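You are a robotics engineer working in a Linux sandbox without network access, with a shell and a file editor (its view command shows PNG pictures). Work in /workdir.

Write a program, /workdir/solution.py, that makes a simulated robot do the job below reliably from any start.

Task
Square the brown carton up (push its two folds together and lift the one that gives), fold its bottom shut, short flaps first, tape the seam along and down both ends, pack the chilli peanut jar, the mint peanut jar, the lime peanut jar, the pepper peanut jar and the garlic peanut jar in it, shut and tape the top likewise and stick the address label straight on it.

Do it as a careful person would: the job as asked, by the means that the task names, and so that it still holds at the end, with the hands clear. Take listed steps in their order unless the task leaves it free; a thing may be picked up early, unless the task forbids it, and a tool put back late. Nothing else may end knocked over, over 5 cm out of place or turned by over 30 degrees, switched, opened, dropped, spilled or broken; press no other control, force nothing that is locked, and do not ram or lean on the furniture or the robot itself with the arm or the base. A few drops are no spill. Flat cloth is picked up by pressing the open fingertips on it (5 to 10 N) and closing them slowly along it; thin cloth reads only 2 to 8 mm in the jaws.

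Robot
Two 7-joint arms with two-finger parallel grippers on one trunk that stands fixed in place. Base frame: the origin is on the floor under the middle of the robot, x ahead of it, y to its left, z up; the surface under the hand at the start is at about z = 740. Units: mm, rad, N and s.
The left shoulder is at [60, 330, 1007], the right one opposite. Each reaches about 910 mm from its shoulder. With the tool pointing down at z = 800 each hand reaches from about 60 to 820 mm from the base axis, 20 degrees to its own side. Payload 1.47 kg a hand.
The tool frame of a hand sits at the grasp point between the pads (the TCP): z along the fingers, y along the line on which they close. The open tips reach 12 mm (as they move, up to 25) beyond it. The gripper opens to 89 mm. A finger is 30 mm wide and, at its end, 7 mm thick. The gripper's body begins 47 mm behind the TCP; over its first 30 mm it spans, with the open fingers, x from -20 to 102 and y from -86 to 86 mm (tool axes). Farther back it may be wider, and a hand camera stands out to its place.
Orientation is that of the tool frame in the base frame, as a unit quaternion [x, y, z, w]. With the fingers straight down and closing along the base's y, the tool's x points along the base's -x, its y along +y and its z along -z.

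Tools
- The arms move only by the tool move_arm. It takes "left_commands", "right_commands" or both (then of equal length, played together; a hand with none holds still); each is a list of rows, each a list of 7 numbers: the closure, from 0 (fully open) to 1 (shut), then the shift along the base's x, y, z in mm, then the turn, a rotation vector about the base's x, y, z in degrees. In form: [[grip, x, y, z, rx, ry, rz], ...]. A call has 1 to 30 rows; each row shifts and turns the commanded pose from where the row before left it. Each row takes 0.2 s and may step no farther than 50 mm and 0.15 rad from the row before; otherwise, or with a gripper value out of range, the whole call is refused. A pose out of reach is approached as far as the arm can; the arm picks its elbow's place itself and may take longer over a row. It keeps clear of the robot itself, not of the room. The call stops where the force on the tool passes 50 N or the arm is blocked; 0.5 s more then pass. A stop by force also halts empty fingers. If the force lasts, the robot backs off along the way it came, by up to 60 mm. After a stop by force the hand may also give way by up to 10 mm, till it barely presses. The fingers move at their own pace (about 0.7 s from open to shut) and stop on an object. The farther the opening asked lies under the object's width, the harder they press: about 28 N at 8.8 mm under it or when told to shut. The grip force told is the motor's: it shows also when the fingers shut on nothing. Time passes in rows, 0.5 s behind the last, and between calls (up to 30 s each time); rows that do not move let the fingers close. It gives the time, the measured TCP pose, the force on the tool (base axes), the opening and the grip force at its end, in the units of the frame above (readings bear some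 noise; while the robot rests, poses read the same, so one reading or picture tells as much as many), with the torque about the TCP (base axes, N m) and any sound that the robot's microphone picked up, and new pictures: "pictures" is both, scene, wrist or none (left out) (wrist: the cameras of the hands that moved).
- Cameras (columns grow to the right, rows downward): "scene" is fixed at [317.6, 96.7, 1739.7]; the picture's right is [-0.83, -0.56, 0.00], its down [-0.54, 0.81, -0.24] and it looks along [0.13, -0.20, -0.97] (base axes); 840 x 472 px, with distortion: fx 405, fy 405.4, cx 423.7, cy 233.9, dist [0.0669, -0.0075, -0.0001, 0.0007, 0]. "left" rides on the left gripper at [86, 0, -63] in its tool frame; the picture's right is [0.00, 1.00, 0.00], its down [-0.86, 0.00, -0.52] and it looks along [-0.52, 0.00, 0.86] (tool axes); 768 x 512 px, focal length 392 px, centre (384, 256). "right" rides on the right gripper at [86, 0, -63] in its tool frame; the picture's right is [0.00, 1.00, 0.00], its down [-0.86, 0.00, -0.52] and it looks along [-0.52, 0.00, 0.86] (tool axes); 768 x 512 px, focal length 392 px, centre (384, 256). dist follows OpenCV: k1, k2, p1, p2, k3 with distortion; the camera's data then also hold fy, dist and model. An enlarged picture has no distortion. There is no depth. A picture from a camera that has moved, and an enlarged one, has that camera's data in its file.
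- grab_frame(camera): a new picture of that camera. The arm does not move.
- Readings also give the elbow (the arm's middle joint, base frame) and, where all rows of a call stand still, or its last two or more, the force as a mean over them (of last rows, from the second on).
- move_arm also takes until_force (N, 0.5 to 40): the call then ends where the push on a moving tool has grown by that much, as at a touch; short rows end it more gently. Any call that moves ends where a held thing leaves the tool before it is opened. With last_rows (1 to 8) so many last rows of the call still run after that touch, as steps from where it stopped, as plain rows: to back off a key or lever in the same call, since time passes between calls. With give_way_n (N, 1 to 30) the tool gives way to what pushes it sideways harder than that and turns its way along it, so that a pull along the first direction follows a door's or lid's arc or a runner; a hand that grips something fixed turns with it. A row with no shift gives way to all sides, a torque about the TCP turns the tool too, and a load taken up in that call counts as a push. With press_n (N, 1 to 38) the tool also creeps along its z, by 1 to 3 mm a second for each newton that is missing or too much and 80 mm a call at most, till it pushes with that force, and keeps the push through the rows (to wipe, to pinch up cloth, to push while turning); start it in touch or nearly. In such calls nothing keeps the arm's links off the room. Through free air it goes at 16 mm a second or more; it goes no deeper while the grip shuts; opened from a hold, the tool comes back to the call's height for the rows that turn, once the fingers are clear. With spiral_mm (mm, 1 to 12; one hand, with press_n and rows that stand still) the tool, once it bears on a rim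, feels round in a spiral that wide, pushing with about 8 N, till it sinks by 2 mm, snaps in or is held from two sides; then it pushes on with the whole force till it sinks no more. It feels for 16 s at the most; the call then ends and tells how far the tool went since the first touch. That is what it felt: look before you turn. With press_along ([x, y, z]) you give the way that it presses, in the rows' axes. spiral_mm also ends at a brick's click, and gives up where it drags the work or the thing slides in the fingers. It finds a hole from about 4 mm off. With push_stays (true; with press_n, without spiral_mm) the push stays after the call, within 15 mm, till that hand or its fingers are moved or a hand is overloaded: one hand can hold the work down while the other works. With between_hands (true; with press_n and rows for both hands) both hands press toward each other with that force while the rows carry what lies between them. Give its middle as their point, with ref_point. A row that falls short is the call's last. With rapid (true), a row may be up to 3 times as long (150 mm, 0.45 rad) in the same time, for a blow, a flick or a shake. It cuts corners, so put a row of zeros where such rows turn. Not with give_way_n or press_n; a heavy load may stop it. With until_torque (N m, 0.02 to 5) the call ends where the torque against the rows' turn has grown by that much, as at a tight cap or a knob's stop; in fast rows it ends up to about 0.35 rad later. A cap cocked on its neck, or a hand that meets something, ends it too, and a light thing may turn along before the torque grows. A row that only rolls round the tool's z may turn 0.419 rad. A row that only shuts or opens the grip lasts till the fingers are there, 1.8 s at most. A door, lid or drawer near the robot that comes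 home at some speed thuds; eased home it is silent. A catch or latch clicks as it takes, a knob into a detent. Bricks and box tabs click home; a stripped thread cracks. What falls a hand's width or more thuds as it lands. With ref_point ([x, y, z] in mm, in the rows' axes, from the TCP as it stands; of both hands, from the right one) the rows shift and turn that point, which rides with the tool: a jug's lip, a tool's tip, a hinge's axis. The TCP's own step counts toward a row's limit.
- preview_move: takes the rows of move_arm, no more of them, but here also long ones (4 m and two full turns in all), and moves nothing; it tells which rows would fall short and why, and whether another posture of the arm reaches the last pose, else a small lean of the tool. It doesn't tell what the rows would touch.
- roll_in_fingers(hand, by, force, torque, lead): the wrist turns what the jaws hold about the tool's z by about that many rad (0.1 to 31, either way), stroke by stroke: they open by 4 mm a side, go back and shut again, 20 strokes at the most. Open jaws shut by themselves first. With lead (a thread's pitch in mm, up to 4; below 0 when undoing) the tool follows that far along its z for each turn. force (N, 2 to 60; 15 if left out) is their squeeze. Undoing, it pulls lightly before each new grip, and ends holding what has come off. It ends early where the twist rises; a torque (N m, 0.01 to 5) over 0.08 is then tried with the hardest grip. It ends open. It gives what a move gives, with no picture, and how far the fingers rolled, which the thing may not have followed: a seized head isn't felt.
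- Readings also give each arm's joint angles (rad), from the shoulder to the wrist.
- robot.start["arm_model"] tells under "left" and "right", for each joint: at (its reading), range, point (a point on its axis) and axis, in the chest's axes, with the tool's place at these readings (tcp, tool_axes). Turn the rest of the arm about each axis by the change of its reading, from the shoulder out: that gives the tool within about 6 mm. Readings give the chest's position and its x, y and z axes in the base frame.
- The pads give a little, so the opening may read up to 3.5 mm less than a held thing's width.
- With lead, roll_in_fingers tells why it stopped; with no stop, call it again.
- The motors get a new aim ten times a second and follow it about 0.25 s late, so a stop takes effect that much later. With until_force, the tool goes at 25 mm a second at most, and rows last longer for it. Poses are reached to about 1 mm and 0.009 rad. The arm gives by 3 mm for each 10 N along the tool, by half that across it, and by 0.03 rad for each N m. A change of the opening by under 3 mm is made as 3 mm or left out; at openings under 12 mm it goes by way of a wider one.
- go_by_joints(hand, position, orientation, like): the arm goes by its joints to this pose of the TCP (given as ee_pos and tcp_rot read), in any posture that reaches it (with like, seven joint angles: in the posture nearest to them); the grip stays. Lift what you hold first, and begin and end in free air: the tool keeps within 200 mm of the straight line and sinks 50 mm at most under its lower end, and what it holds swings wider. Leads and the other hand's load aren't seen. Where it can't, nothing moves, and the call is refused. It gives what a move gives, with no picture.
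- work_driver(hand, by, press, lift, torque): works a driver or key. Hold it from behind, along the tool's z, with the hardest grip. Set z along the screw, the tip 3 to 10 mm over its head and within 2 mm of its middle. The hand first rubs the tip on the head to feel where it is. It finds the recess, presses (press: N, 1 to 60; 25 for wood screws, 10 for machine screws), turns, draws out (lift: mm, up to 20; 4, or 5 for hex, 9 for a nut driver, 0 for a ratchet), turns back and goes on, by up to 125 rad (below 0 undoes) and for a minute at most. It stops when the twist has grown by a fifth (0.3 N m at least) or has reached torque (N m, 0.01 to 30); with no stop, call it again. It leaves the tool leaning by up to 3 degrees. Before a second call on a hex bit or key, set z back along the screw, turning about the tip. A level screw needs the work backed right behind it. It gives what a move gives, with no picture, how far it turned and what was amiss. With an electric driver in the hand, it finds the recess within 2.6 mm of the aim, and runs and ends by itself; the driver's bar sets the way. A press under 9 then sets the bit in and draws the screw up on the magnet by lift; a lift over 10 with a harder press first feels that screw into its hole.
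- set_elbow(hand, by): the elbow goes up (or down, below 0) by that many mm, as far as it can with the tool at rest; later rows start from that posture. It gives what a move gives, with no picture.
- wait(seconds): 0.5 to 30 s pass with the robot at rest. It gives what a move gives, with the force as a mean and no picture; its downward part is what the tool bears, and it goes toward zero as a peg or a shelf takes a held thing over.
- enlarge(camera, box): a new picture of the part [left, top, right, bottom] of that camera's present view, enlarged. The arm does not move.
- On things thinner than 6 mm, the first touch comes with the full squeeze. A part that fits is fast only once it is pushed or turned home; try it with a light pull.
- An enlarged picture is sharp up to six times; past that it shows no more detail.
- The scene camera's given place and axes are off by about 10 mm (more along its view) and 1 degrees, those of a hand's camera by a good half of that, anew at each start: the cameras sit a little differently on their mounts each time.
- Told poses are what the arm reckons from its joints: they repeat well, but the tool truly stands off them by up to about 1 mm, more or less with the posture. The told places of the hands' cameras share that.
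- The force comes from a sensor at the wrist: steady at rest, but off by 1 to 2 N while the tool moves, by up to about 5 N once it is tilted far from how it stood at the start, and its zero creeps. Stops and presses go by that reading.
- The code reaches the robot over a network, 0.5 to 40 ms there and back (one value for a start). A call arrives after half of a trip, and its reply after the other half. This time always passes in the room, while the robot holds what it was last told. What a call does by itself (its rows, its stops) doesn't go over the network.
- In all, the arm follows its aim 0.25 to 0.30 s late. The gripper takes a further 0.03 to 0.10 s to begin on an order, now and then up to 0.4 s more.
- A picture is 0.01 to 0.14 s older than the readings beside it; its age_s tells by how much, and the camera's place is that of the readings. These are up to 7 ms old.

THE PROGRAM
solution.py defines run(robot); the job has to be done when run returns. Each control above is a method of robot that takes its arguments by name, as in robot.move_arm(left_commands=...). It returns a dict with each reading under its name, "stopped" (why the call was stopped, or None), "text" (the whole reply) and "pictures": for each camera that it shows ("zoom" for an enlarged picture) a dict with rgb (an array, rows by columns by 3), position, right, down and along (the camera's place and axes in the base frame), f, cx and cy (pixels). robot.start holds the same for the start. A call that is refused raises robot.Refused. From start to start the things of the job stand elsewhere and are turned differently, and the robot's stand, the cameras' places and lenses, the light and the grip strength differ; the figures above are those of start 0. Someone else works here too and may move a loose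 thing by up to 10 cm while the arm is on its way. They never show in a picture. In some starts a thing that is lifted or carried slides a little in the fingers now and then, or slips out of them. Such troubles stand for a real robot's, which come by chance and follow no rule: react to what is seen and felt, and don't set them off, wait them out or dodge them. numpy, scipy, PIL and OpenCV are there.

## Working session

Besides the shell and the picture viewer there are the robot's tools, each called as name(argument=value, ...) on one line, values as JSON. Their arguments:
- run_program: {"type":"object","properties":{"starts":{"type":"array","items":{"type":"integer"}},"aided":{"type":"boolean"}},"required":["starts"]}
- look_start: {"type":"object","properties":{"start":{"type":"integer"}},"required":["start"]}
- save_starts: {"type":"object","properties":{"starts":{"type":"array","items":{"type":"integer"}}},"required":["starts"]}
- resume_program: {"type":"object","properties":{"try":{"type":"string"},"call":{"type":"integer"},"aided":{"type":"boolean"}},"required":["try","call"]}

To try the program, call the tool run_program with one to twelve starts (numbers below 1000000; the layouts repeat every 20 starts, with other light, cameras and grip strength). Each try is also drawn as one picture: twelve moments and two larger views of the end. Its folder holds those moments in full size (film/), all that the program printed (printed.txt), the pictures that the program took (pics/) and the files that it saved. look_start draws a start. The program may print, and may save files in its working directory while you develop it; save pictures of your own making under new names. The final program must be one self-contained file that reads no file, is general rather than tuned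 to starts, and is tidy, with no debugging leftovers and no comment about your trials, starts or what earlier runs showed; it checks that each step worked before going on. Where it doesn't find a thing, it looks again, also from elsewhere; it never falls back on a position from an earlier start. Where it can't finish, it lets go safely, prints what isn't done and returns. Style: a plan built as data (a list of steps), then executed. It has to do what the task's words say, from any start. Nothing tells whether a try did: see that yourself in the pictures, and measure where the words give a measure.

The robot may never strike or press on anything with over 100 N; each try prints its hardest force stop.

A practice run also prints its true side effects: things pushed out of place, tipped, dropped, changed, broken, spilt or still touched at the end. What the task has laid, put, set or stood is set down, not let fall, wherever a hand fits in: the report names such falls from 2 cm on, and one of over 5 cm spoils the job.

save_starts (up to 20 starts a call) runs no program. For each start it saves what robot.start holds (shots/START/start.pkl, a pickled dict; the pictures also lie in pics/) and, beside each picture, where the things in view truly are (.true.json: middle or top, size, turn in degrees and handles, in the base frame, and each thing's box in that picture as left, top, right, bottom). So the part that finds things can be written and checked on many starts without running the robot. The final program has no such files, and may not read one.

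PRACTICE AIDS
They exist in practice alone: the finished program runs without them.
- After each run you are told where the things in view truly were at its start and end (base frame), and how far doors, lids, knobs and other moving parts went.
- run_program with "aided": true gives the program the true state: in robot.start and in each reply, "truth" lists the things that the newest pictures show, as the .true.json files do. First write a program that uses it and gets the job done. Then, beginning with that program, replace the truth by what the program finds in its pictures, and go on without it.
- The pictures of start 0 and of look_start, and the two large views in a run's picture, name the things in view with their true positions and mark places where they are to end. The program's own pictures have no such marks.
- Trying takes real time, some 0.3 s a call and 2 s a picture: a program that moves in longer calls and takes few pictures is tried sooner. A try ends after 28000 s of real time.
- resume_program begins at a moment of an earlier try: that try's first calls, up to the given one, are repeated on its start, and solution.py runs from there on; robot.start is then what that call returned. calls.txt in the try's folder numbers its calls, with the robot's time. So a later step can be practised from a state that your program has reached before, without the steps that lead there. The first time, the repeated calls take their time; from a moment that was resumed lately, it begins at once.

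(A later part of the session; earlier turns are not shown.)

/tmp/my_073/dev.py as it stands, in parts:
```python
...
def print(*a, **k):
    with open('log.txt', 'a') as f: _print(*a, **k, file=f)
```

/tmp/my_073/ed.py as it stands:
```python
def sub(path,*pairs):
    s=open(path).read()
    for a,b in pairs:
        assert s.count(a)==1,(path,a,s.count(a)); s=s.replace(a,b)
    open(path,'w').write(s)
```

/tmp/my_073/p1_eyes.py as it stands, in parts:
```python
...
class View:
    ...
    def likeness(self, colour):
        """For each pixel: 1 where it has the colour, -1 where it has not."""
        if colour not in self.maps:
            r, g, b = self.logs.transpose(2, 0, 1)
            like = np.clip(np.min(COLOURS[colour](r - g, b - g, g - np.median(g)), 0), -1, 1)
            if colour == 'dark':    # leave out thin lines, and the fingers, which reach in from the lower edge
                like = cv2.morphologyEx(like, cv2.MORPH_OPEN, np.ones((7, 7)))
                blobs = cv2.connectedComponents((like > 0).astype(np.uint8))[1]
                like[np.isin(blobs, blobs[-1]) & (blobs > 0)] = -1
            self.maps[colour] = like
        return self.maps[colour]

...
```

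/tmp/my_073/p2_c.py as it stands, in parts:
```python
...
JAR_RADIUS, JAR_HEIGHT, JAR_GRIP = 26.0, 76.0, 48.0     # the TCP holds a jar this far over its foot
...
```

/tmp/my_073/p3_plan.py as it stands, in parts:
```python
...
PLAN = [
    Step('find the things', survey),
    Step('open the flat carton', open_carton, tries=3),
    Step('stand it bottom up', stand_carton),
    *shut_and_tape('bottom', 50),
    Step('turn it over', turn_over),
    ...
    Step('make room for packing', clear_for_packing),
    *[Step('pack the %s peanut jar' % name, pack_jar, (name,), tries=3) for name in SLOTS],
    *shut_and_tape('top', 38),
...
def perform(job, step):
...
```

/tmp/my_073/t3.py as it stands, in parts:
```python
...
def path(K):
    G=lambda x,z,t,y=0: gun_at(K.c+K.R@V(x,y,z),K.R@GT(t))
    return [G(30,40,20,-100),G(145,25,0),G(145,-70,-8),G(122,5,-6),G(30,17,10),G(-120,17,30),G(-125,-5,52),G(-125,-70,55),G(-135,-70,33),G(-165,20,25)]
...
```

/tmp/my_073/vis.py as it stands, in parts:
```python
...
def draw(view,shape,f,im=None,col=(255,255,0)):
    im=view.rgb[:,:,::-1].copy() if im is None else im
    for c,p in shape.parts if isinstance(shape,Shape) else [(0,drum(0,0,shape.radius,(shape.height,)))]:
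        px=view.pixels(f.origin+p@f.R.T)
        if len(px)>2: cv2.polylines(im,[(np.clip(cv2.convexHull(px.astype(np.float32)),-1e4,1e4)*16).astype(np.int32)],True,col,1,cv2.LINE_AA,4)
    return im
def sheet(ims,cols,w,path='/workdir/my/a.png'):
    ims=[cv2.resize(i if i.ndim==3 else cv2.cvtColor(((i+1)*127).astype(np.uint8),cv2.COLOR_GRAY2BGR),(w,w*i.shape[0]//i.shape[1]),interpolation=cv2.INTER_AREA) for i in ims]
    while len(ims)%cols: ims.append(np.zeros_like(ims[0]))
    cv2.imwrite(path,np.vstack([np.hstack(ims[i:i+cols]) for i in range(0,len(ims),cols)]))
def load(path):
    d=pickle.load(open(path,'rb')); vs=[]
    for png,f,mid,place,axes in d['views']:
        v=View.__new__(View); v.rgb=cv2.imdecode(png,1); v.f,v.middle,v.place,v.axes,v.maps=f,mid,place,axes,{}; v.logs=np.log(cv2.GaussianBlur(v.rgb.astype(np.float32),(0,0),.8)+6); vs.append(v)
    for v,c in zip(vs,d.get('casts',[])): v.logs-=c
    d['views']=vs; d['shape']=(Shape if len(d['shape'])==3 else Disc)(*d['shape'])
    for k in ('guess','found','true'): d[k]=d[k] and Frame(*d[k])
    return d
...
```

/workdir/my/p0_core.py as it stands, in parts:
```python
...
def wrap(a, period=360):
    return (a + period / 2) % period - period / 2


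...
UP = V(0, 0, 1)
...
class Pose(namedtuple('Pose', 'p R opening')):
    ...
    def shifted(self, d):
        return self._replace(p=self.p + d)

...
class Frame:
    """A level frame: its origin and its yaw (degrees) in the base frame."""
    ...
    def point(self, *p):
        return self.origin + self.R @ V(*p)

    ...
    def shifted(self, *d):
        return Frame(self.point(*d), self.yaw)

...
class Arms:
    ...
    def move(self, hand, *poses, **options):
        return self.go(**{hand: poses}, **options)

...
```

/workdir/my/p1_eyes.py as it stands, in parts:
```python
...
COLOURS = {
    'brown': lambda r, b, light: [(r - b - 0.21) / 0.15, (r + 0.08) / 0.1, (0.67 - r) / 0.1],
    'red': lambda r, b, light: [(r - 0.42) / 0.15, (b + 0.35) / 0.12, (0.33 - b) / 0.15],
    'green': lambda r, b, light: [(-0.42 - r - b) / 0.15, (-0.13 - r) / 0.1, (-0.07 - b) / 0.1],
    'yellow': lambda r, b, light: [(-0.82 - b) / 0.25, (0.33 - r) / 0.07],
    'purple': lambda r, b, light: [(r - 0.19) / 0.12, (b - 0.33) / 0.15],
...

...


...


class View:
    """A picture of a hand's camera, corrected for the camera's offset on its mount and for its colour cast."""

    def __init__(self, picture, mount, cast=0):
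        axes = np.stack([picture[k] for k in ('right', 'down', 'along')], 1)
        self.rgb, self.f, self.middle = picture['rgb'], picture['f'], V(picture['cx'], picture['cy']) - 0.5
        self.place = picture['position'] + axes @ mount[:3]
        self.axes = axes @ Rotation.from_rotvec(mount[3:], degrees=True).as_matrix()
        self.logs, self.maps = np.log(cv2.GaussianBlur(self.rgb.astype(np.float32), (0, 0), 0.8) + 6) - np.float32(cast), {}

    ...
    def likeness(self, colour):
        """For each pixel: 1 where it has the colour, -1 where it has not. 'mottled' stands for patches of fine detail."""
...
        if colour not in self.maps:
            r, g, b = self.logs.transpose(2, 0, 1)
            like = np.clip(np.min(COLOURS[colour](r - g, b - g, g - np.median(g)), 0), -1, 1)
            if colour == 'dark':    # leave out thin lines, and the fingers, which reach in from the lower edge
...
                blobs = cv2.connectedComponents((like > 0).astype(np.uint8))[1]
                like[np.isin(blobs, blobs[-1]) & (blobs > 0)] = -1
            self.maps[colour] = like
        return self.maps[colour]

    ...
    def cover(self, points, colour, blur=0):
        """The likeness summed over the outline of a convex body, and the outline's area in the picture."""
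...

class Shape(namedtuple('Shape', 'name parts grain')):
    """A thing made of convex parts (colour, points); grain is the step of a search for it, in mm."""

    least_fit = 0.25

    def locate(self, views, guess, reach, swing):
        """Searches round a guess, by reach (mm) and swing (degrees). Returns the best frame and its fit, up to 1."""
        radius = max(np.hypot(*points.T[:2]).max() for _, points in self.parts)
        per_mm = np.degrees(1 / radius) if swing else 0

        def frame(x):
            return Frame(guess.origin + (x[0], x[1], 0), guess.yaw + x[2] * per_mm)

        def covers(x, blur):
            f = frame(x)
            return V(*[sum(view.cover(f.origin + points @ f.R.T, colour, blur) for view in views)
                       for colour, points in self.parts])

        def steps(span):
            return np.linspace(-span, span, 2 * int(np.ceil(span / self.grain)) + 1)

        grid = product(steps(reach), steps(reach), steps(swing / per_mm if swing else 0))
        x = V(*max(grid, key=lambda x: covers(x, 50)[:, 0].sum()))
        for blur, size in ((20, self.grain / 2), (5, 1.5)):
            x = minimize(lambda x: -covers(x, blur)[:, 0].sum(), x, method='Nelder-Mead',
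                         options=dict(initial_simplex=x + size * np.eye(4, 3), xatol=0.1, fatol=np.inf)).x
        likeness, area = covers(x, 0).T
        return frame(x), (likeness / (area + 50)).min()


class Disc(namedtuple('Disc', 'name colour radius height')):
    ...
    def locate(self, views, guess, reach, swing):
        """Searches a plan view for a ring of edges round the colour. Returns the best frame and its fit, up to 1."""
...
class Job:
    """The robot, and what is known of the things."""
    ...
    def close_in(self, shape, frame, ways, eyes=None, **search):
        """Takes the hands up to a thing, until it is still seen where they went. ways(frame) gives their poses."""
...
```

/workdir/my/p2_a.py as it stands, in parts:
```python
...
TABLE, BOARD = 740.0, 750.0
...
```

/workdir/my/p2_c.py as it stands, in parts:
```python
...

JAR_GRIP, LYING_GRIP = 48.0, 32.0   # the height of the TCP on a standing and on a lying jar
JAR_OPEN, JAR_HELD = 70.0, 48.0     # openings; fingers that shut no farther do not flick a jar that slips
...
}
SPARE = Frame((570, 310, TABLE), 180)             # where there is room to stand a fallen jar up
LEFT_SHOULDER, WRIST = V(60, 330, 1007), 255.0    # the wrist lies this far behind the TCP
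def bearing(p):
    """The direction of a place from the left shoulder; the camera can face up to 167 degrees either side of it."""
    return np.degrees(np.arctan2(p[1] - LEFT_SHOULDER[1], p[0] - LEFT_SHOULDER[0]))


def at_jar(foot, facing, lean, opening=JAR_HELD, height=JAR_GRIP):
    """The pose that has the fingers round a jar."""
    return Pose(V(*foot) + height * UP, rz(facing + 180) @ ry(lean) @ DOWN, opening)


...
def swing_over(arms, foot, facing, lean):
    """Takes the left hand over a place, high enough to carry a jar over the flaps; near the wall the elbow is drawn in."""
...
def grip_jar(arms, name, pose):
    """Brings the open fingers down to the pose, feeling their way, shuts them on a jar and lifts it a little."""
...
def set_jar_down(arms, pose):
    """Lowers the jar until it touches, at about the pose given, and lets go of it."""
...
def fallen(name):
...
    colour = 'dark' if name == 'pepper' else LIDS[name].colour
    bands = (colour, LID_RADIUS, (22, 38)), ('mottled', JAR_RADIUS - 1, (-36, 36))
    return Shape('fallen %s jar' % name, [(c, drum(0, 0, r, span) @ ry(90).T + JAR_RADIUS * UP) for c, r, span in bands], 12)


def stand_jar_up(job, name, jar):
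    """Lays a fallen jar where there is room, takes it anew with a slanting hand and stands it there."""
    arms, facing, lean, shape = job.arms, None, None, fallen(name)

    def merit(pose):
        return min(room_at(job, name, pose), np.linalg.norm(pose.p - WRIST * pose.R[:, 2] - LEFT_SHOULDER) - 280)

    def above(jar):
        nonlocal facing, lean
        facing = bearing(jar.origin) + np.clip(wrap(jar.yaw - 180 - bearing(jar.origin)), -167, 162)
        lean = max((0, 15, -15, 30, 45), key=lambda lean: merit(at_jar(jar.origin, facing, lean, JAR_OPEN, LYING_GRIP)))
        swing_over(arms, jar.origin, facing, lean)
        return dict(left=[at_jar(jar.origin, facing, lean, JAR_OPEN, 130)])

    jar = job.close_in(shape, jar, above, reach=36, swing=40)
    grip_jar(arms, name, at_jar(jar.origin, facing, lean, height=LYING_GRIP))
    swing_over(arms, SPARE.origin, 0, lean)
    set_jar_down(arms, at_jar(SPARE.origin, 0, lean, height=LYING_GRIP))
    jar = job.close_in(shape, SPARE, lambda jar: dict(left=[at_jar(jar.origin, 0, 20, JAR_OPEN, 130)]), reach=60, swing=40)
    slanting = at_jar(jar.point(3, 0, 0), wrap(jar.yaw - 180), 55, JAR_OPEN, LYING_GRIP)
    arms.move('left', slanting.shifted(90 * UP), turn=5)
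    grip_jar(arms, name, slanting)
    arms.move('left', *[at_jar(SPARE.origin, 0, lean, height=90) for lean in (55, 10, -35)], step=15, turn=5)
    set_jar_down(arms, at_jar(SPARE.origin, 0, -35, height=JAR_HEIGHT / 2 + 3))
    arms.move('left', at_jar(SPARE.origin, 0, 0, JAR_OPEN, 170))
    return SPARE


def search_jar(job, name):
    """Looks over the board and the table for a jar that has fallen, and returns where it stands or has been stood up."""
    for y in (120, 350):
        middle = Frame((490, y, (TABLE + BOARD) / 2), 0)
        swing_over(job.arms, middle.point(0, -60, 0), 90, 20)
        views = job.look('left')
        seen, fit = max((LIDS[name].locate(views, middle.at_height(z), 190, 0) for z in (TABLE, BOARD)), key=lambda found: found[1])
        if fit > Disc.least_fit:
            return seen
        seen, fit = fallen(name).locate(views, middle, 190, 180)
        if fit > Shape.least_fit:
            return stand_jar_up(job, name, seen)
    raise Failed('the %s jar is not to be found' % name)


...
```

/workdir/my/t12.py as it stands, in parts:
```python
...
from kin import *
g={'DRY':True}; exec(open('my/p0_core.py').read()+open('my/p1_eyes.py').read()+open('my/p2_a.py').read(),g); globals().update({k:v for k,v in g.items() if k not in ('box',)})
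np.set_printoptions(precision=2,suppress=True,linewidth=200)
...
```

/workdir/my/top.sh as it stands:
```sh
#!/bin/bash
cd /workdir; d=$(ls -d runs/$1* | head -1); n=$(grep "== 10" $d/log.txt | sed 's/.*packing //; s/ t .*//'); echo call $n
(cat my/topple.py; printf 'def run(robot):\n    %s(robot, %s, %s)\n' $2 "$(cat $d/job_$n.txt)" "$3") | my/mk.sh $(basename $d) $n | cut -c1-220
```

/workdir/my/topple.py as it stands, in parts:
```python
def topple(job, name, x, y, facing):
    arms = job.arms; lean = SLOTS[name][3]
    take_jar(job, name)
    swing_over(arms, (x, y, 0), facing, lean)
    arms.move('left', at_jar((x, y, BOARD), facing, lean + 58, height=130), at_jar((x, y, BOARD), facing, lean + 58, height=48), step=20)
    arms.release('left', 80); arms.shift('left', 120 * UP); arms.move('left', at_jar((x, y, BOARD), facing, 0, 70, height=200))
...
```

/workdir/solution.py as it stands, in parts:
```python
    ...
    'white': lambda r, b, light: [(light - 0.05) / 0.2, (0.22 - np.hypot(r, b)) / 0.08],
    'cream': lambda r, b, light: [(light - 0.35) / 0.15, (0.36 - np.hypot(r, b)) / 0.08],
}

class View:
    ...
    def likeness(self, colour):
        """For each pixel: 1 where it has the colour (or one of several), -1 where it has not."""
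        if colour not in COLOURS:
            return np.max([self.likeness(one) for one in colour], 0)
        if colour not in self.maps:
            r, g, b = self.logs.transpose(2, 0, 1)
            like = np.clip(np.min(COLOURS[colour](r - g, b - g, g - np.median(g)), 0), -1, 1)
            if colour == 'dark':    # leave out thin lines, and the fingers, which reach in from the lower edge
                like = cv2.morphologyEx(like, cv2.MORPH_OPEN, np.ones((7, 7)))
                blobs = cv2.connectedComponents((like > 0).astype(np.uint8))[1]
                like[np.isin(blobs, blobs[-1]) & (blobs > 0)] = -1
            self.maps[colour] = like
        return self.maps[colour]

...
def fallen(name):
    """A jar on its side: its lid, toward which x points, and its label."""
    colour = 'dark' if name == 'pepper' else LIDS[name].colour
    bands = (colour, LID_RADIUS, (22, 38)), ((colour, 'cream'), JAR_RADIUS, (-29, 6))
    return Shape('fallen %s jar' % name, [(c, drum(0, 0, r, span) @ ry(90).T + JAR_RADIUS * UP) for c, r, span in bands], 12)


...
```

View /workdir/my/a.png

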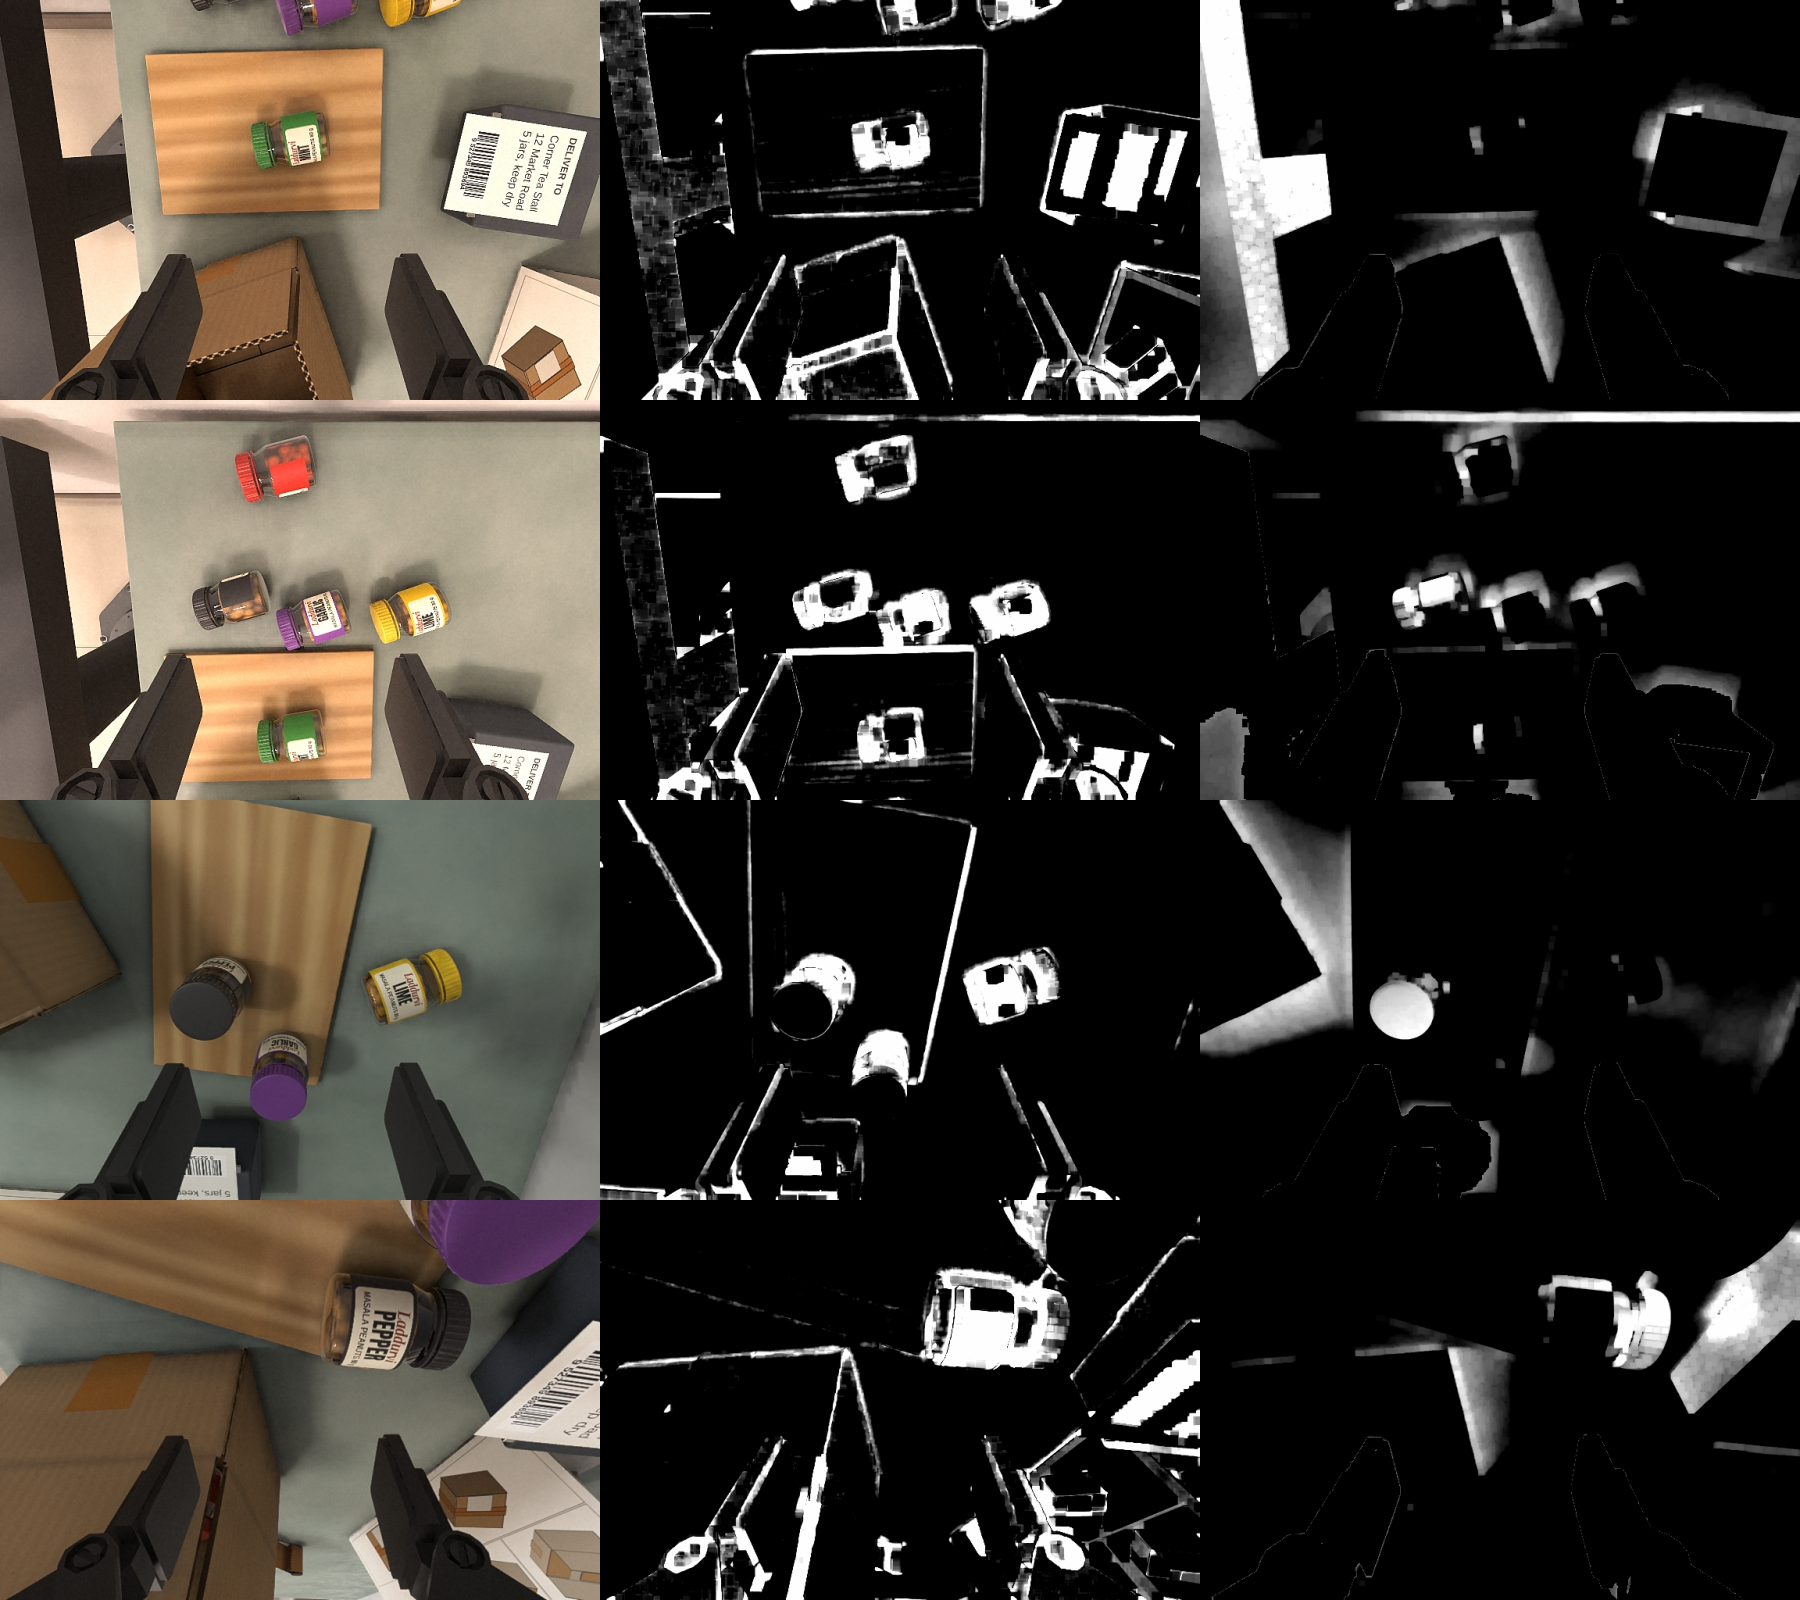

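```bash
cd /workdir; python3 - <<'E'
import sys; sys.path.insert(0,'my')
from ed import sub
sub('my/p1_eyes.py',
("""    'cream': lambda r, b, light: [(light - 0.35) / 0.15, (0.36 - np.hypot(r, b)) / 0.08],
""",""),
("""        \"\"\"For each pixel: 1 where it has the colour (or one of several), -1 where it has not.\"\"\"
        if colour not in COLOURS:
            return np.max([self.likeness(one) for one in colour], 0)
        if colour not in self.maps:
""","""        \"\"\"For each pixel: 1 where it has the colour, -1 where it has not. 'mottled' stands for patches of fine detail.\"\"\"
        if colour == 'mottled':
            detail = (closed(self.logs, 11) - opened(self.logs, 11)).max(2)
            return opened(closed(np.clip((detail - 0.22) / 0.1, -1, 1), 25), 25)
        if colour not in self.maps:
"""),
("like = cv2.morphologyEx(like, cv2.MORPH_OPEN, np.ones((7, 7)))","like = opened(like, 7)"),
("""class View:
""","""def opened(image, size):
    return cv2.morphologyEx(image, cv2.MORPH_OPEN, np.ones((size, size)))


def closed(image, size):
    return cv2.morphologyEx(image, cv2.MORPH_CLOSE, np.ones((size, size)))


class View:
"""))
sub('my/p2_c.py',
('''    """A jar on its side: its lid, toward which x points, and its label."""''','''    """A jar on its side: its lid, toward which x points, and the whole of it."""'''),
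("((colour, 'cream'), JAR_RADIUS, (-29, 6))","('mottled', JAR_RADIUS - 1, (-36, 36))"))
E
cat > my/t18.py <<'E'
exec(open('/workdir/my/vis.py').read())
R='/workdir/runs/'
cases=[(R+'075_start45/lying_92.pkl',(490,350),['chilli','lime','pepper','garlic']),(R+'075_start45/lying_89.pkl',(490,120),['mint','pepper','lime']),
 (R+'075_start45/lying_22.pkl',(490,350),['pepper']),(R+'075_start45/lying_19.pkl',(490,120),['pepper']),(R+'075_start45/lying_55.pkl',(490,350),['pepper','chilli']),
 (R+'072_start41/see_250_lime.pkl',(490,200),['lime']),(R+'072_start41/see_254_lime.pkl',(490,200),['lime']),(R+'073_start42/see_260_pepper.pkl',(490,120),['pepper']),(R+'073_start42/see_266_pepper.pkl',(490,120),['pepper'])]
ims=[]
for f,(x,y),names in cases:
    d=load(f); v=d['views'][0]; im=v.rgb[:,:,::-1].copy()
    for n in names:
        s=fallen(n); t=time.time(); fr,fit=s.locate([v],Frame((x,y,745),0),160,180)
        tr=d.get('truth',{}).get(n+' peanut jar',{})
        print(f[-22:],n,fr.origin,round(wrap(fr.yaw)),round(fit,2),[round(float(a/b),2) for a,b in [v.cover(fr.origin+p@fr.R.T,c) for c,p in s.parts]],tr.get('centre'),tr.get('yaw'),d['true'] and d['true'].origin,round(time.time()-t,1))
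        draw(v,s,fr,im)
    ims.append(im)
sheet(ims,3,600)
E
python3 my/t18.py
```

```text
5_start45/lying_92.pkl chilli [468.4 421.9 745. ] -165 0.27 [0.86, 0.27] [468.0, 422.0, 766.0] -77.0 None 3.7
5_start45/lying_92.pkl lime [615.2 270.  745. ] -161 0.32 [0.33, 0.83] [616.0, 269.0, 766.0] 110.0 None 3.6
5_start45/lying_92.pkl pepper [612.9 269.5 745. ] 18 -0.96 [-0.98, 0.84] [416.0, 283.0, 766.0] -74.0 None 3.6
5_start45/lying_92.pkl garlic [508.6 261.8 745. ] -161 0.57 [0.59, 0.98] [508.0, 260.0, 766.0] 109.0 None 3.6
5_start45/lying_89.pkl mint [482.5 118.4 745. ] -170 0.76 [0.88, 0.77] [483.0, 119.0, 776.0] 100.0 None 3.7
5_start45/lying_89.pkl pepper [483.1 112.3 745. ] 175 -0.9 [-0.94, 0.85] [416.0, 283.0, 766.0] -74.0 None 3.6
5_start45/lying_89.pkl lime [483.  112.3 745. ] 175 -0.95 [-0.99, 0.85] [616.0, 269.0, 766.0] 110.0 None 3.6
5_start45/lying_22.pkl pepper [422.6 290.8 745. ] -150 0.32 [0.33, 0.66] [421.0, 290.0, 766.0] -59.0 None 3.6
5_start45/lying_19.pkl pepper [389.8 168.  745. ] 90 -0.95 [-0.97, -0.29] [421.0, 290.0, 766.0] -59.0 None 3.8
5_start45/lying_55.pkl pepper [475.6 299.  745. ] -168 -0.19 [-0.2, 0.88] [416.0, 283.0, 766.0] -74.0 None 3.7
5_start45/lying_55.pkl chilli [496.2 303.9 745. ] -160 0.77 [0.8, 0.86] [496.0, 303.0, 766.0] 112.0 None 3.6
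art41/see_250_lime.pkl lime [488.2 277.7 745. ] 109 0.31 [0.32, 0.81] None None [492. 278. 728.] 3.7
art41/see_254_lime.pkl lime [489.8 278.8 745. ] 108 0.27 [0.28, 0.86] None None [492. 278. 728.] 3.7
t42/see_260_pepper.pkl pepper [571.7  69.2 745. ] 13 0.54 [0.55, 0.73] None None [568.  73. 738.] 3.7
t42/see_266_pepper.pkl pepper [568.8  72.2 745. ] 7 0.64 [0.66, 0.96] None None [568.  73. 738.] 3.4
```

View /workdir/my/a.png

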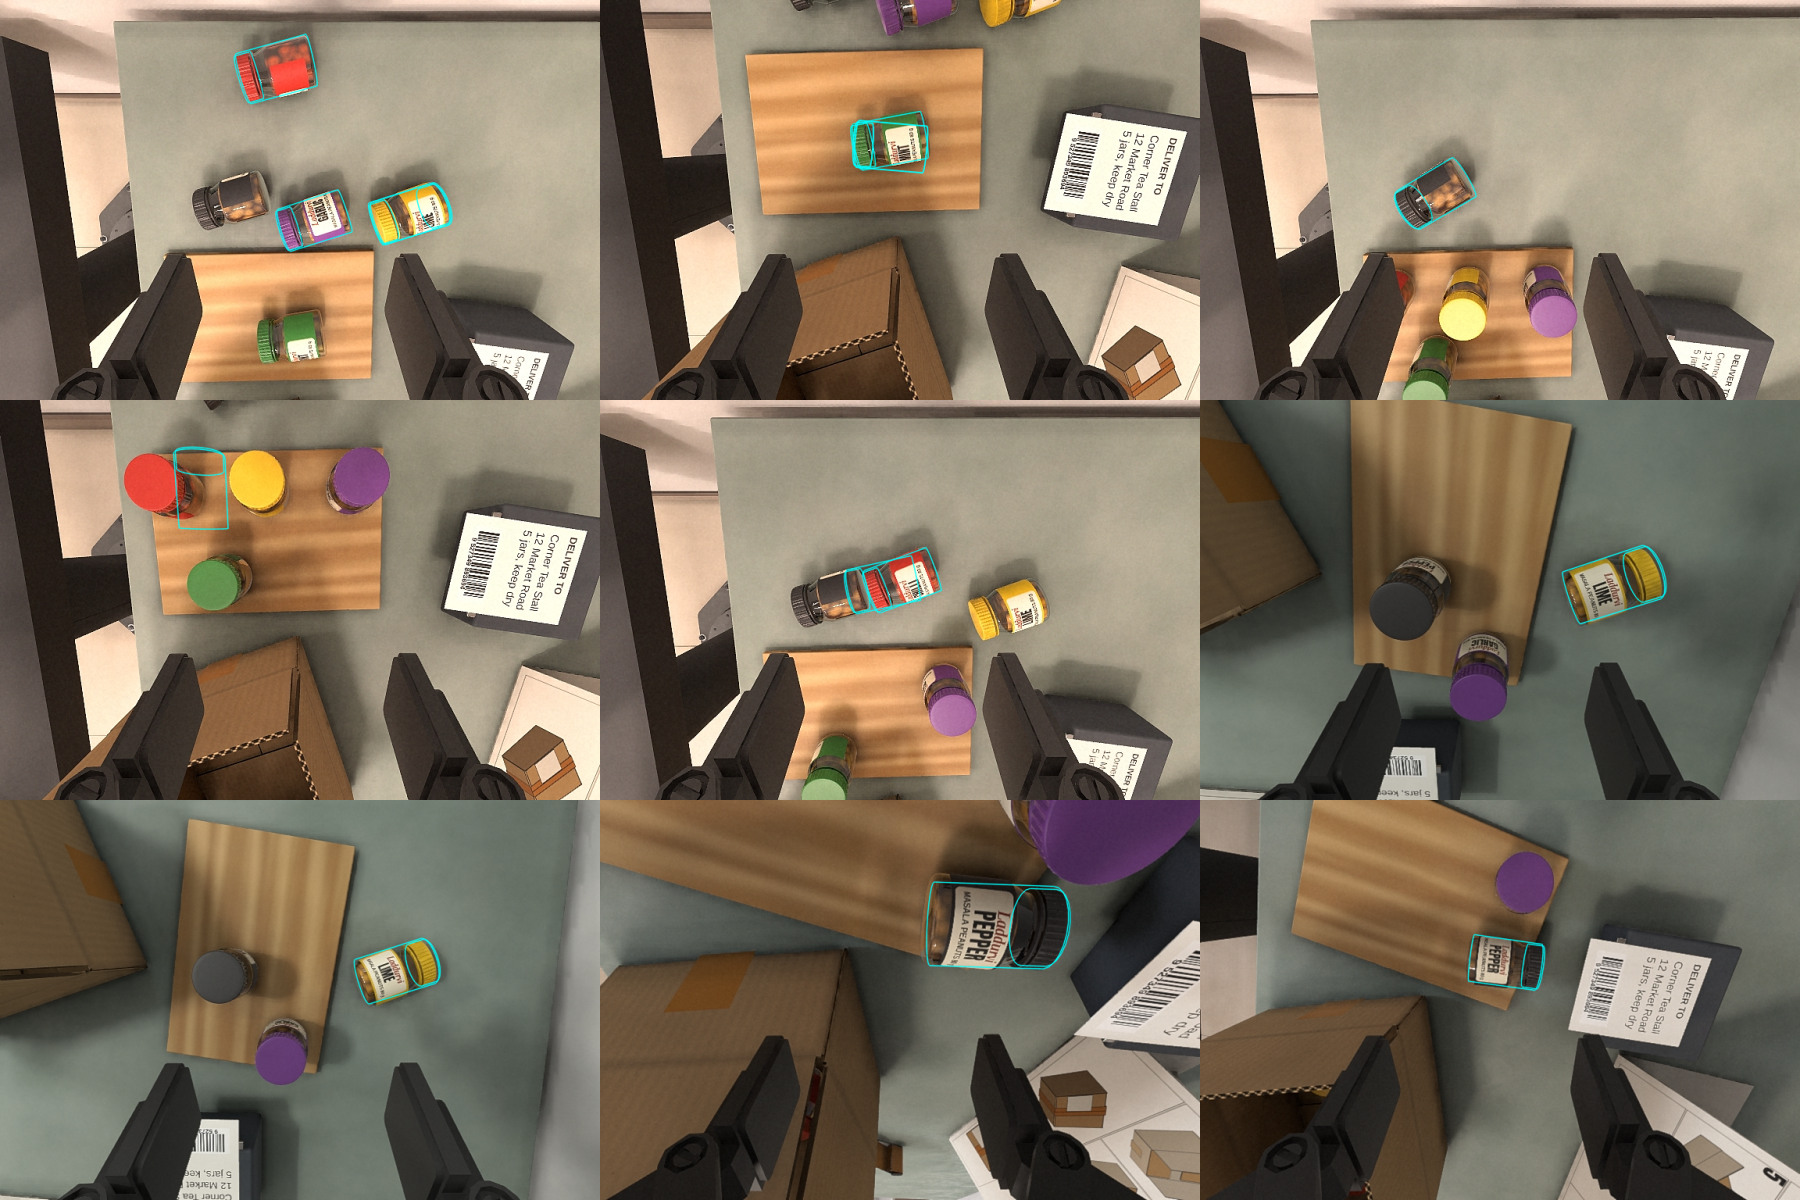

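```bash
cd /workdir; python3 - <<'E'
import sys; sys.path.insert(0,'my')
from ed import sub
sub('my/p1_eyes.py',
("""class Shape(namedtuple('Shape', 'name parts grain')):
    \"\"\"A thing made of convex parts (colour, points); grain is the step of a search for it, in mm.\"\"\"

    least_fit = 0.25
""","""class Shape(namedtuple('Shape', 'name parts grain least_fit', defaults=(0.25,))):
    \"\"\"A thing made of convex parts (colour, points); grain is the step of a search for it, in mm.\"\"\"
"""))
sub('my/vis.py',("(Shape if len(d['shape'])==3 else Disc)","(Shape if isinstance(d['shape'][1],list) else Disc)"))
sub('my/p2_c.py',
("JAR_RADIUS * UP) for c, r, span in bands], 12)","JAR_RADIUS * UP) for c, r, span in bands], 12, -0.05)"),
("JAR_GRIP, LYING_GRIP = 48.0, 32.0","JAR_GRIP, LYING_GRIP = 48.0, 33.0"),
("SPARE = Frame((570, 310, TABLE), 180)             # where there is room to stand a fallen jar up",
 "SPARE = Frame((620, 355, TABLE), 45)              # where there is room to stand a fallen jar up"),
("(0, 15, -15, 30, 45)","(0, 15, -15, 30)"),
("""    swing_over(arms, SPARE.origin, 0, lean)
    set_jar_down(arms, at_jar(SPARE.origin, 0, lean, height=LYING_GRIP))
    jar = job.close_in(shape, SPARE, lambda jar: dict(left=[at_jar(jar.origin, 0, 20, JAR_OPEN, 130)]), reach=60, swing=40)
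    slanting = at_jar(jar.point(3, 0, 0), wrap(jar.yaw - 180), 55, JAR_OPEN, LYING_GRIP)
    arms.move('left', slanting.shifted(90 * UP), turn=5)
    grip_jar(arms, name, slanting)
    arms.move('left', *[at_jar(SPARE.origin, 0, lean, height=90) for lean in (55, 10, -35)], step=15, turn=5)
    set_jar_down(arms, at_jar(SPARE.origin, 0, -35, height=JAR_HEIGHT / 2 + 3))
    arms.move('left', at_jar(SPARE.origin, 0, 0, JAR_OPEN, 170))
    return SPARE
""","""    swing_over(arms, SPARE.origin, SPARE.yaw, lean)
    set_jar_down(arms, at_jar(SPARE.origin, SPARE.yaw, lean, height=LYING_GRIP))
    jar = job.close_in(shape, SPARE, lambda jar: dict(left=[at_jar(jar.origin, jar.yaw, 20, JAR_OPEN, 130)]), reach=60, swing=40)
    slanting, foot = at_jar(jar.point(-3, 0, 0), jar.yaw, 55, JAR_OPEN, LYING_GRIP), SPARE.shifted(-90, 0, 0)
    arms.move('left', slanting.shifted(90 * UP), turn=5)
    grip_jar(arms, name, slanting)
    arms.move('left', *[at_jar(foot.origin, foot.yaw, lean, height=100) for lean in (10, -35)], step=15, turn=5)
    set_jar_down(arms, at_jar(foot.origin, foot.yaw, -35, height=JAR_HEIGHT / 2 + 3))
    arms.move('left', at_jar(foot.origin, foot.yaw, -10, JAR_OPEN, 170))
    return foot
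"""),
('"""A jar on its side: its lid, toward which x points, and the whole of it."""','"""A jar on its side, with x toward its bottom: its lid, and the whole of it."""'),
("(22, 38))","(-38, -22))"),
("wrap(jar.yaw - 180 - bearing(jar.origin))","wrap(jar.yaw - bearing(jar.origin))"),
("""        seen, fit = fallen(name).locate(views, middle, 190, 180)
        if fit > Shape.least_fit:
""","""        seen, fit = shape.locate(views, middle, 170, 180)
        if fit > shape.least_fit:
"""),
("""    for y in (120, 350):
        middle = Frame((490""","""    shape = fallen(name)
    for y in (120, 350):
        middle = Frame((490"""))
E
my/top.sh 073_start45 drystand "[(568,73,190),(490,278,-70),(420,290,30),(500,300,20),(400,120,0),(400,120,90),(400,120,180),(400,120,-90),(600,340,100),(600,340,-100),(360,260,170),(360,260,-20)]" | grep -v "link 8"
```

```text
call 197
--- 568 73 190
call 29: left wall -1.0 link 4 row 17
call 30: left wall 0.0 link 4 row 0
call 32: left wall 1.0 link 4 row 0
call 33: left wall 3.0 link 4 row 0
call 34: left wall -1.0 link 4 row 6
call 46 swing left: pair 13
--- 490 278 -70
call 47 swing left: pair 13
call 69: left wall -2.0 link 4 row 18
call 70: left wall -2.0 link 4 row 0
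call 72: left wall -1.0 link 4 row 0
call 73: left wall 1.0 link 4 row 0
call 74: left wall -2.0 link 4 row 5
call 86 swing left: pair 13
--- 420 290 30
call 87 swing left: pair 13
call 109: left wall -1.0 link 4 row 17
call 110: left wall 0.0 link 4 row 0
call 112: left wall 1.0 link 4 row 0
call 113: left wall 3.0 link 4 row 0
call 114: left wall -1.0 link 4 row 6
call 126 swing left: pair 13
--- 500 300 20
call 127 swing left: pair 13
call 149: left wall -1.0 link 4 row 17
call 150: left wall 0.0 link 4 row 0
call 152: left wall 1.0 link 4 row 0
call 153: left wall 3.0 link 4 row 0
call 154: left wall -1.0 link 4 row 6
call 166 swing left: pair 13
--- 400 120 0
call 167 swing left: pair 13
call 189: left wall -1.0 link 4 row 17
call 190: left wall 0.0 link 4 row 0
call 192: left wall 1.0 link 4 row 0
call 193: left wall 3.0 link 4 row 0
call 194: left wall -1.0 link 4 row 6
call 206 swing left: pair 13
--- 400 120 90
call 207 swing left: pair 13
call 229: left wall -1.0 link 4 row 17
call 230: left wall 0.0 link 4 row 0
call 232: left wall 1.0 link 4 row 0
call 233: left wall 3.0 link 4 row 0
call 234: left wall -1.0 link 4 row 6
call 246 swing left: pair 13
--- 400 120 180
call 247 swing left: pair 13
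call 269: left wall -1.0 link 4 row 17
call 270: left wall 0.0 link 4 row 0
call 272: left wall 1.0 link 4 row 0
call 273: left wall 3.0 link 4 row 0
call 274: left wall -1.0 link 4 row 6
call 286 swing left: pair 13
--- 400 120 -90
call 287 swing left: pair 13
call 309: left wall -1.0 link 4 row 17
call 310: left wall 0.0 link 4 row 0
call 312: left wall 1.0 link 4 row 0
call 313: left wall 3.0 link 4 row 0
call 314: left wall -1.0 link 4 row 6
call 326 swing left: pair 13
--- 600 340 100
call 327 swing left: pair 13
call 349: left wall -1.0 link 4 row 17
call 350: left wall 0.0 link 4 row 0
call 352: left wall 1.0 link 4 row 0
call 353: left wall 3.0 link 4 row 0
call 354: left wall -1.0 link 4 row 6
call 366 swing left: pair 13
--- 600 340 -100
call 367 swing left: pair 13
call 389: left wall -1.0 link 4 row 17
call 390: left wall 0.0 link 4 row 0
call 392: left wall 1.0 link 4 row 0
call 393: left wall 3.0 link 4 row 0
call 394: left wall -1.0 link 4 row 6
call 406 swing left: pair 13
--- 360 260 170
call 407 swing left: pair 13
call 409: left limit 0.02 j7 row 0
call 412: left limit 0.03 j7 row 2
call 413: left limit 0.08 j7 row 0
call 414: left limit 0.06 j7 row 2
call 415: left limit 0.02 j7 row 7
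call 429: left wall -1.0 link 4 row 17
call 430: left wall 0.0 link 4 row 0
call 432: left wall 1.0 link 4 row 0
call 433: left wall 3.0 link 4 row 0
call 434: left wall -1.0 link 4 row 6
call 446 swing left: pair 13
--- 360 260 -20
call 447 swing left: pair 13
call 469: left wall -1.0 link 4 row 17
call 470: left wall 0.0 link 4 row 0
call 472: left wall 1.0 link 4 row 0
call 473: left wall 3.0 link 4 row 0
call 474: left wall -1.0 link 4 row 6
call 486 swing left: pair 13
dry ok 486 calls 818 s {'left': array([ 0.7,  0.7,  0.5,  0.9, -0.3,  1.7, -0.2]), 'right': array([-0.2, -0.3,  0. ,  2.2,  0.1,  1.1, -0.5])}
```

```bash
cd /workdir; python3 - <<'E'
import sys; sys.path.insert(0,'my')
from ed import sub
sub('my/p2_c.py',
("SPARE = Frame((620, 355, TABLE), 45)              # where there is room to stand a fallen jar up",
 "LAID, STOOD = Frame((620, 355, TABLE), 45), Frame((550, 300, TABLE), 20)   # where a fallen jar is laid and stood up"),
("""    swing_over(arms, SPARE.origin, SPARE.yaw, lean)
    set_jar_down(arms, at_jar(SPARE.origin, SPARE.yaw, lean, height=LYING_GRIP))
    jar = job.close_in(shape, SPARE,""","""    swing_over(arms, LAID.origin, LAID.yaw, lean)
    set_jar_down(arms, at_jar(LAID.origin, LAID.yaw, lean, height=LYING_GRIP))
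    jar = job.close_in(shape, LAID,"""),
("slanting, foot = at_jar(jar.point(-3, 0, 0), jar.yaw, 55, JAR_OPEN, LYING_GRIP), SPARE.shifted(-90, 0, 0)","slanting = at_jar(jar.point(-3, 0, 0), jar.yaw, 55, JAR_OPEN, LYING_GRIP)"),
("at_jar(foot.origin, foot.yaw, lean, height=100)","at_jar(STOOD.origin, STOOD.yaw, lean, height=100)"),
("at_jar(foot.origin, foot.yaw, -35,","at_jar(STOOD.origin, STOOD.yaw, -35,"),
("at_jar(foot.origin, foot.yaw, -10, JAR_OPEN, 170))\n    return foot","at_jar(STOOD.origin, STOOD.yaw, -10, JAR_OPEN, 170))\n    return STOOD"))
sub('my/p3_plan.py',("pack_jar, (name,), tries=3)","pack_jar, (name,), tries=4)"))
open('my/topple.py','a').write('''def recover(robot, state, places):
    job = Job(robot, state=state)
    for name, *place in places:
        with suppress(Missed): topple(job, name, *place)
        try: perform(job, [s for s in PLAN if s.arguments == (name,)][0])
        except Failed: return
''')
E
my/top.sh 073_start45 drystand "[(568,73,190)]" | grep -v "link 8"; my/top.sh 073_start45 recover "[('chilli',380,180,40),('mint',420,90,-20),('lime',470,290,60),('pepper',480,110,10),('garlic',560,200,-30)]" | grep -v "link 8"
```

```text
call 197
--- 568 73 190
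call 46 swing left: pair 13
dry ok 46 calls 75 s {'left': array([ 0.7,  0.7,  0.5,  0.9, -0.3,  1.7, -0.2]), 'right': array([-0.2, -0.3,  0. ,  2.2,  0.1,  1.1, -0.5])}
call 197
call 46: left jump -0.7 row 6; left self 0.76 row 6
call 48: left self -3.34 row 2
call 49: left self -8.01 row 1; left jump -0.64 row 1
call 51 swing left: line -81
call 148: left jump -0.81 row 7
call 151: left jump -0.69 row 0
dry ok 171 calls 257 s {'left': array([ 0.6,  0.6,  0.5,  1.1, -0.1,  1.5,  1.3]), 'right': array([-0.2, -0.3,  0. ,  2.2,  0.1,  1.1, -0.5])}
```

resume_program(try="073_start45", call=197, aided=true)

```text
start 45: the program ran to its end; ended at 1081 s after 411 calls; force stops 0; side effects: garlic peanuts was dropped, not set down; garlic peanut jar was let fall 6 cm into its place; picture: runs/076_start45/film.png
truly, at the start (base frame, mm): brown carton middle [506.0, -149.0, 742.0], turned -85.0 degrees; chilli peanut jar middle [363.0, 168.0, 788.0], turned -98.0 degrees; brown carton inside top [462.0, -153.0, 838.0], turned -85.0 degrees; mint peanut jar middle [411.0, 77.0, 788.0], turned -89.0 degrees; lime peanut jar middle [455.0, 171.0, 788.0], turned -80.0 degrees; pepper peanut jar middle [503.0, 80.0, 788.0], turned -98.0 degrees; garlic peanut jar middle [547.0, 173.0, 788.0], turned -89.0 degrees; address label middle [696.0, 90.0, 815.0], turned -98.0 degrees; brown carton left bottom flap middle [410.0, -137.0, 749.0], turned to 0.0 degrees (shut 90.0, open 0.0); brown carton front bottom flap middle [408.0, -158.0, 742.0], turned to 0.0 degrees (shut 90.0, open 0.0); brown carton left wall middle [505.0, -129.0, 749.0], turned to 2.0 degrees (shut 90.0, open 0.0); jar board middle [456.0, 125.0, 745.0], turned -89.0 degrees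; brown carton back bottom flap middle [424.0, -347.0, 752.0], turned to 0.0 degrees (shut 90.0, open 0.0); brown carton left top flap middle [599.0, -121.0, 749.0], turned to 0.0 degrees (shut 90.0, open 0.0); brown carton front top flap middle [605.0, -141.0, 742.0], turned to 0.0 degrees (shut 90.0, open 0.0); brown carton back wall middle [522.0, -339.0, 752.0], turned to 178.0 degrees (shut 90.0, open 0.0)
truly, at the end (base frame, mm): brown carton middle [343.0, -174.0, 792.0], turned 108.0 degrees; chilli peanut jar middle [457.0, -210.0, 785.0], turned 93.0 degrees; mint peanut jar middle [434.0, -138.0, 783.0], turned 71.0 degrees; lime peanut jar middle [417.0, -76.0, 785.0], turned 95.0 degrees; pepper peanut jar middle [502.0, -149.0, 785.0], turned 180.0 degrees; garlic peanut jar middle [549.0, 260.0, 766.0], turned 166.0 degrees; address label middle [696.0, 90.0, 815.0], turned -98.0 degrees; brown carton left top flap middle [471.0, -252.0, 887.0], turned to 0.2 degrees (shut 90.0, open 0.0); brown carton left wall middle [471.0, -252.0, 792.0], turned to 88.0 degrees (shut 90.0, open 0.0); brown carton front top flap middle [344.0, -174.0, 891.0], turned to 0.2 degrees (shut 90.0, open 0.0); brown carton back top flap middle [524.0, -108.0, 891.0], turned to 1.4 degrees (shut 90.0, open 0.0); red tape gun middle [466.0, -527.0, 769.0], turned 5.0 degrees; jar board middle [456.0, 125.0, 745.0], turned -89.0 degrees; brown carton left bottom flap middle [454.0, -207.0, 745.0], turned to 89.8 degrees (shut 90.0, open 0.0); brown carton right top flap middle [398.0, -30.0, 887.0], turned to -0.2 degrees (shut 90.0, open 0.0); brown carton back wall middle [526.0, -108.0, 792.0], turned to 92.0 degrees (shut 90.0, open 0.0)
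truly, parts that move: brown carton left bottom flap turns from 90 (shut) to 0 (open) degrees: 0 at the start, 0 to 89.9 on the way, 89.8 at the end; brown carton front bottom flap turns from 90 (shut) to 0 (open) degrees: 0 at the start, 0 to 90.1 on the way, 90.1 at the end; brown carton left wall turns from 90 (shut) to 0 (open) degrees: 2 at the start, 2 to 88 on the way, 88 at the end; brown carton back bottom flap turns from 90 (shut) to 0 (open) degrees: 0 at the start, 0 to 90.1 on the way, 90.1 at the end; brown carton left top flap turns from 90 (shut) to 0 (open) degrees: 0 at the start, 0 to 0.2 on the way, 0.2 at the end; brown carton front top flap turns from 90 (shut) to 0 (open) degrees: 0 at the start, 0 to 0.2 on the way, 0.2 at the end; brown carton back wall turns from 90 (shut) to 0 (open) degrees: 178 at the start, 92 to 178 on the way, 92 at the end; brown carton right top flap turns from 90 (shut) to 0 (open) degrees: -0.2 at the start, -0.2 to -0.2 on the way, -0.2 at the end
```

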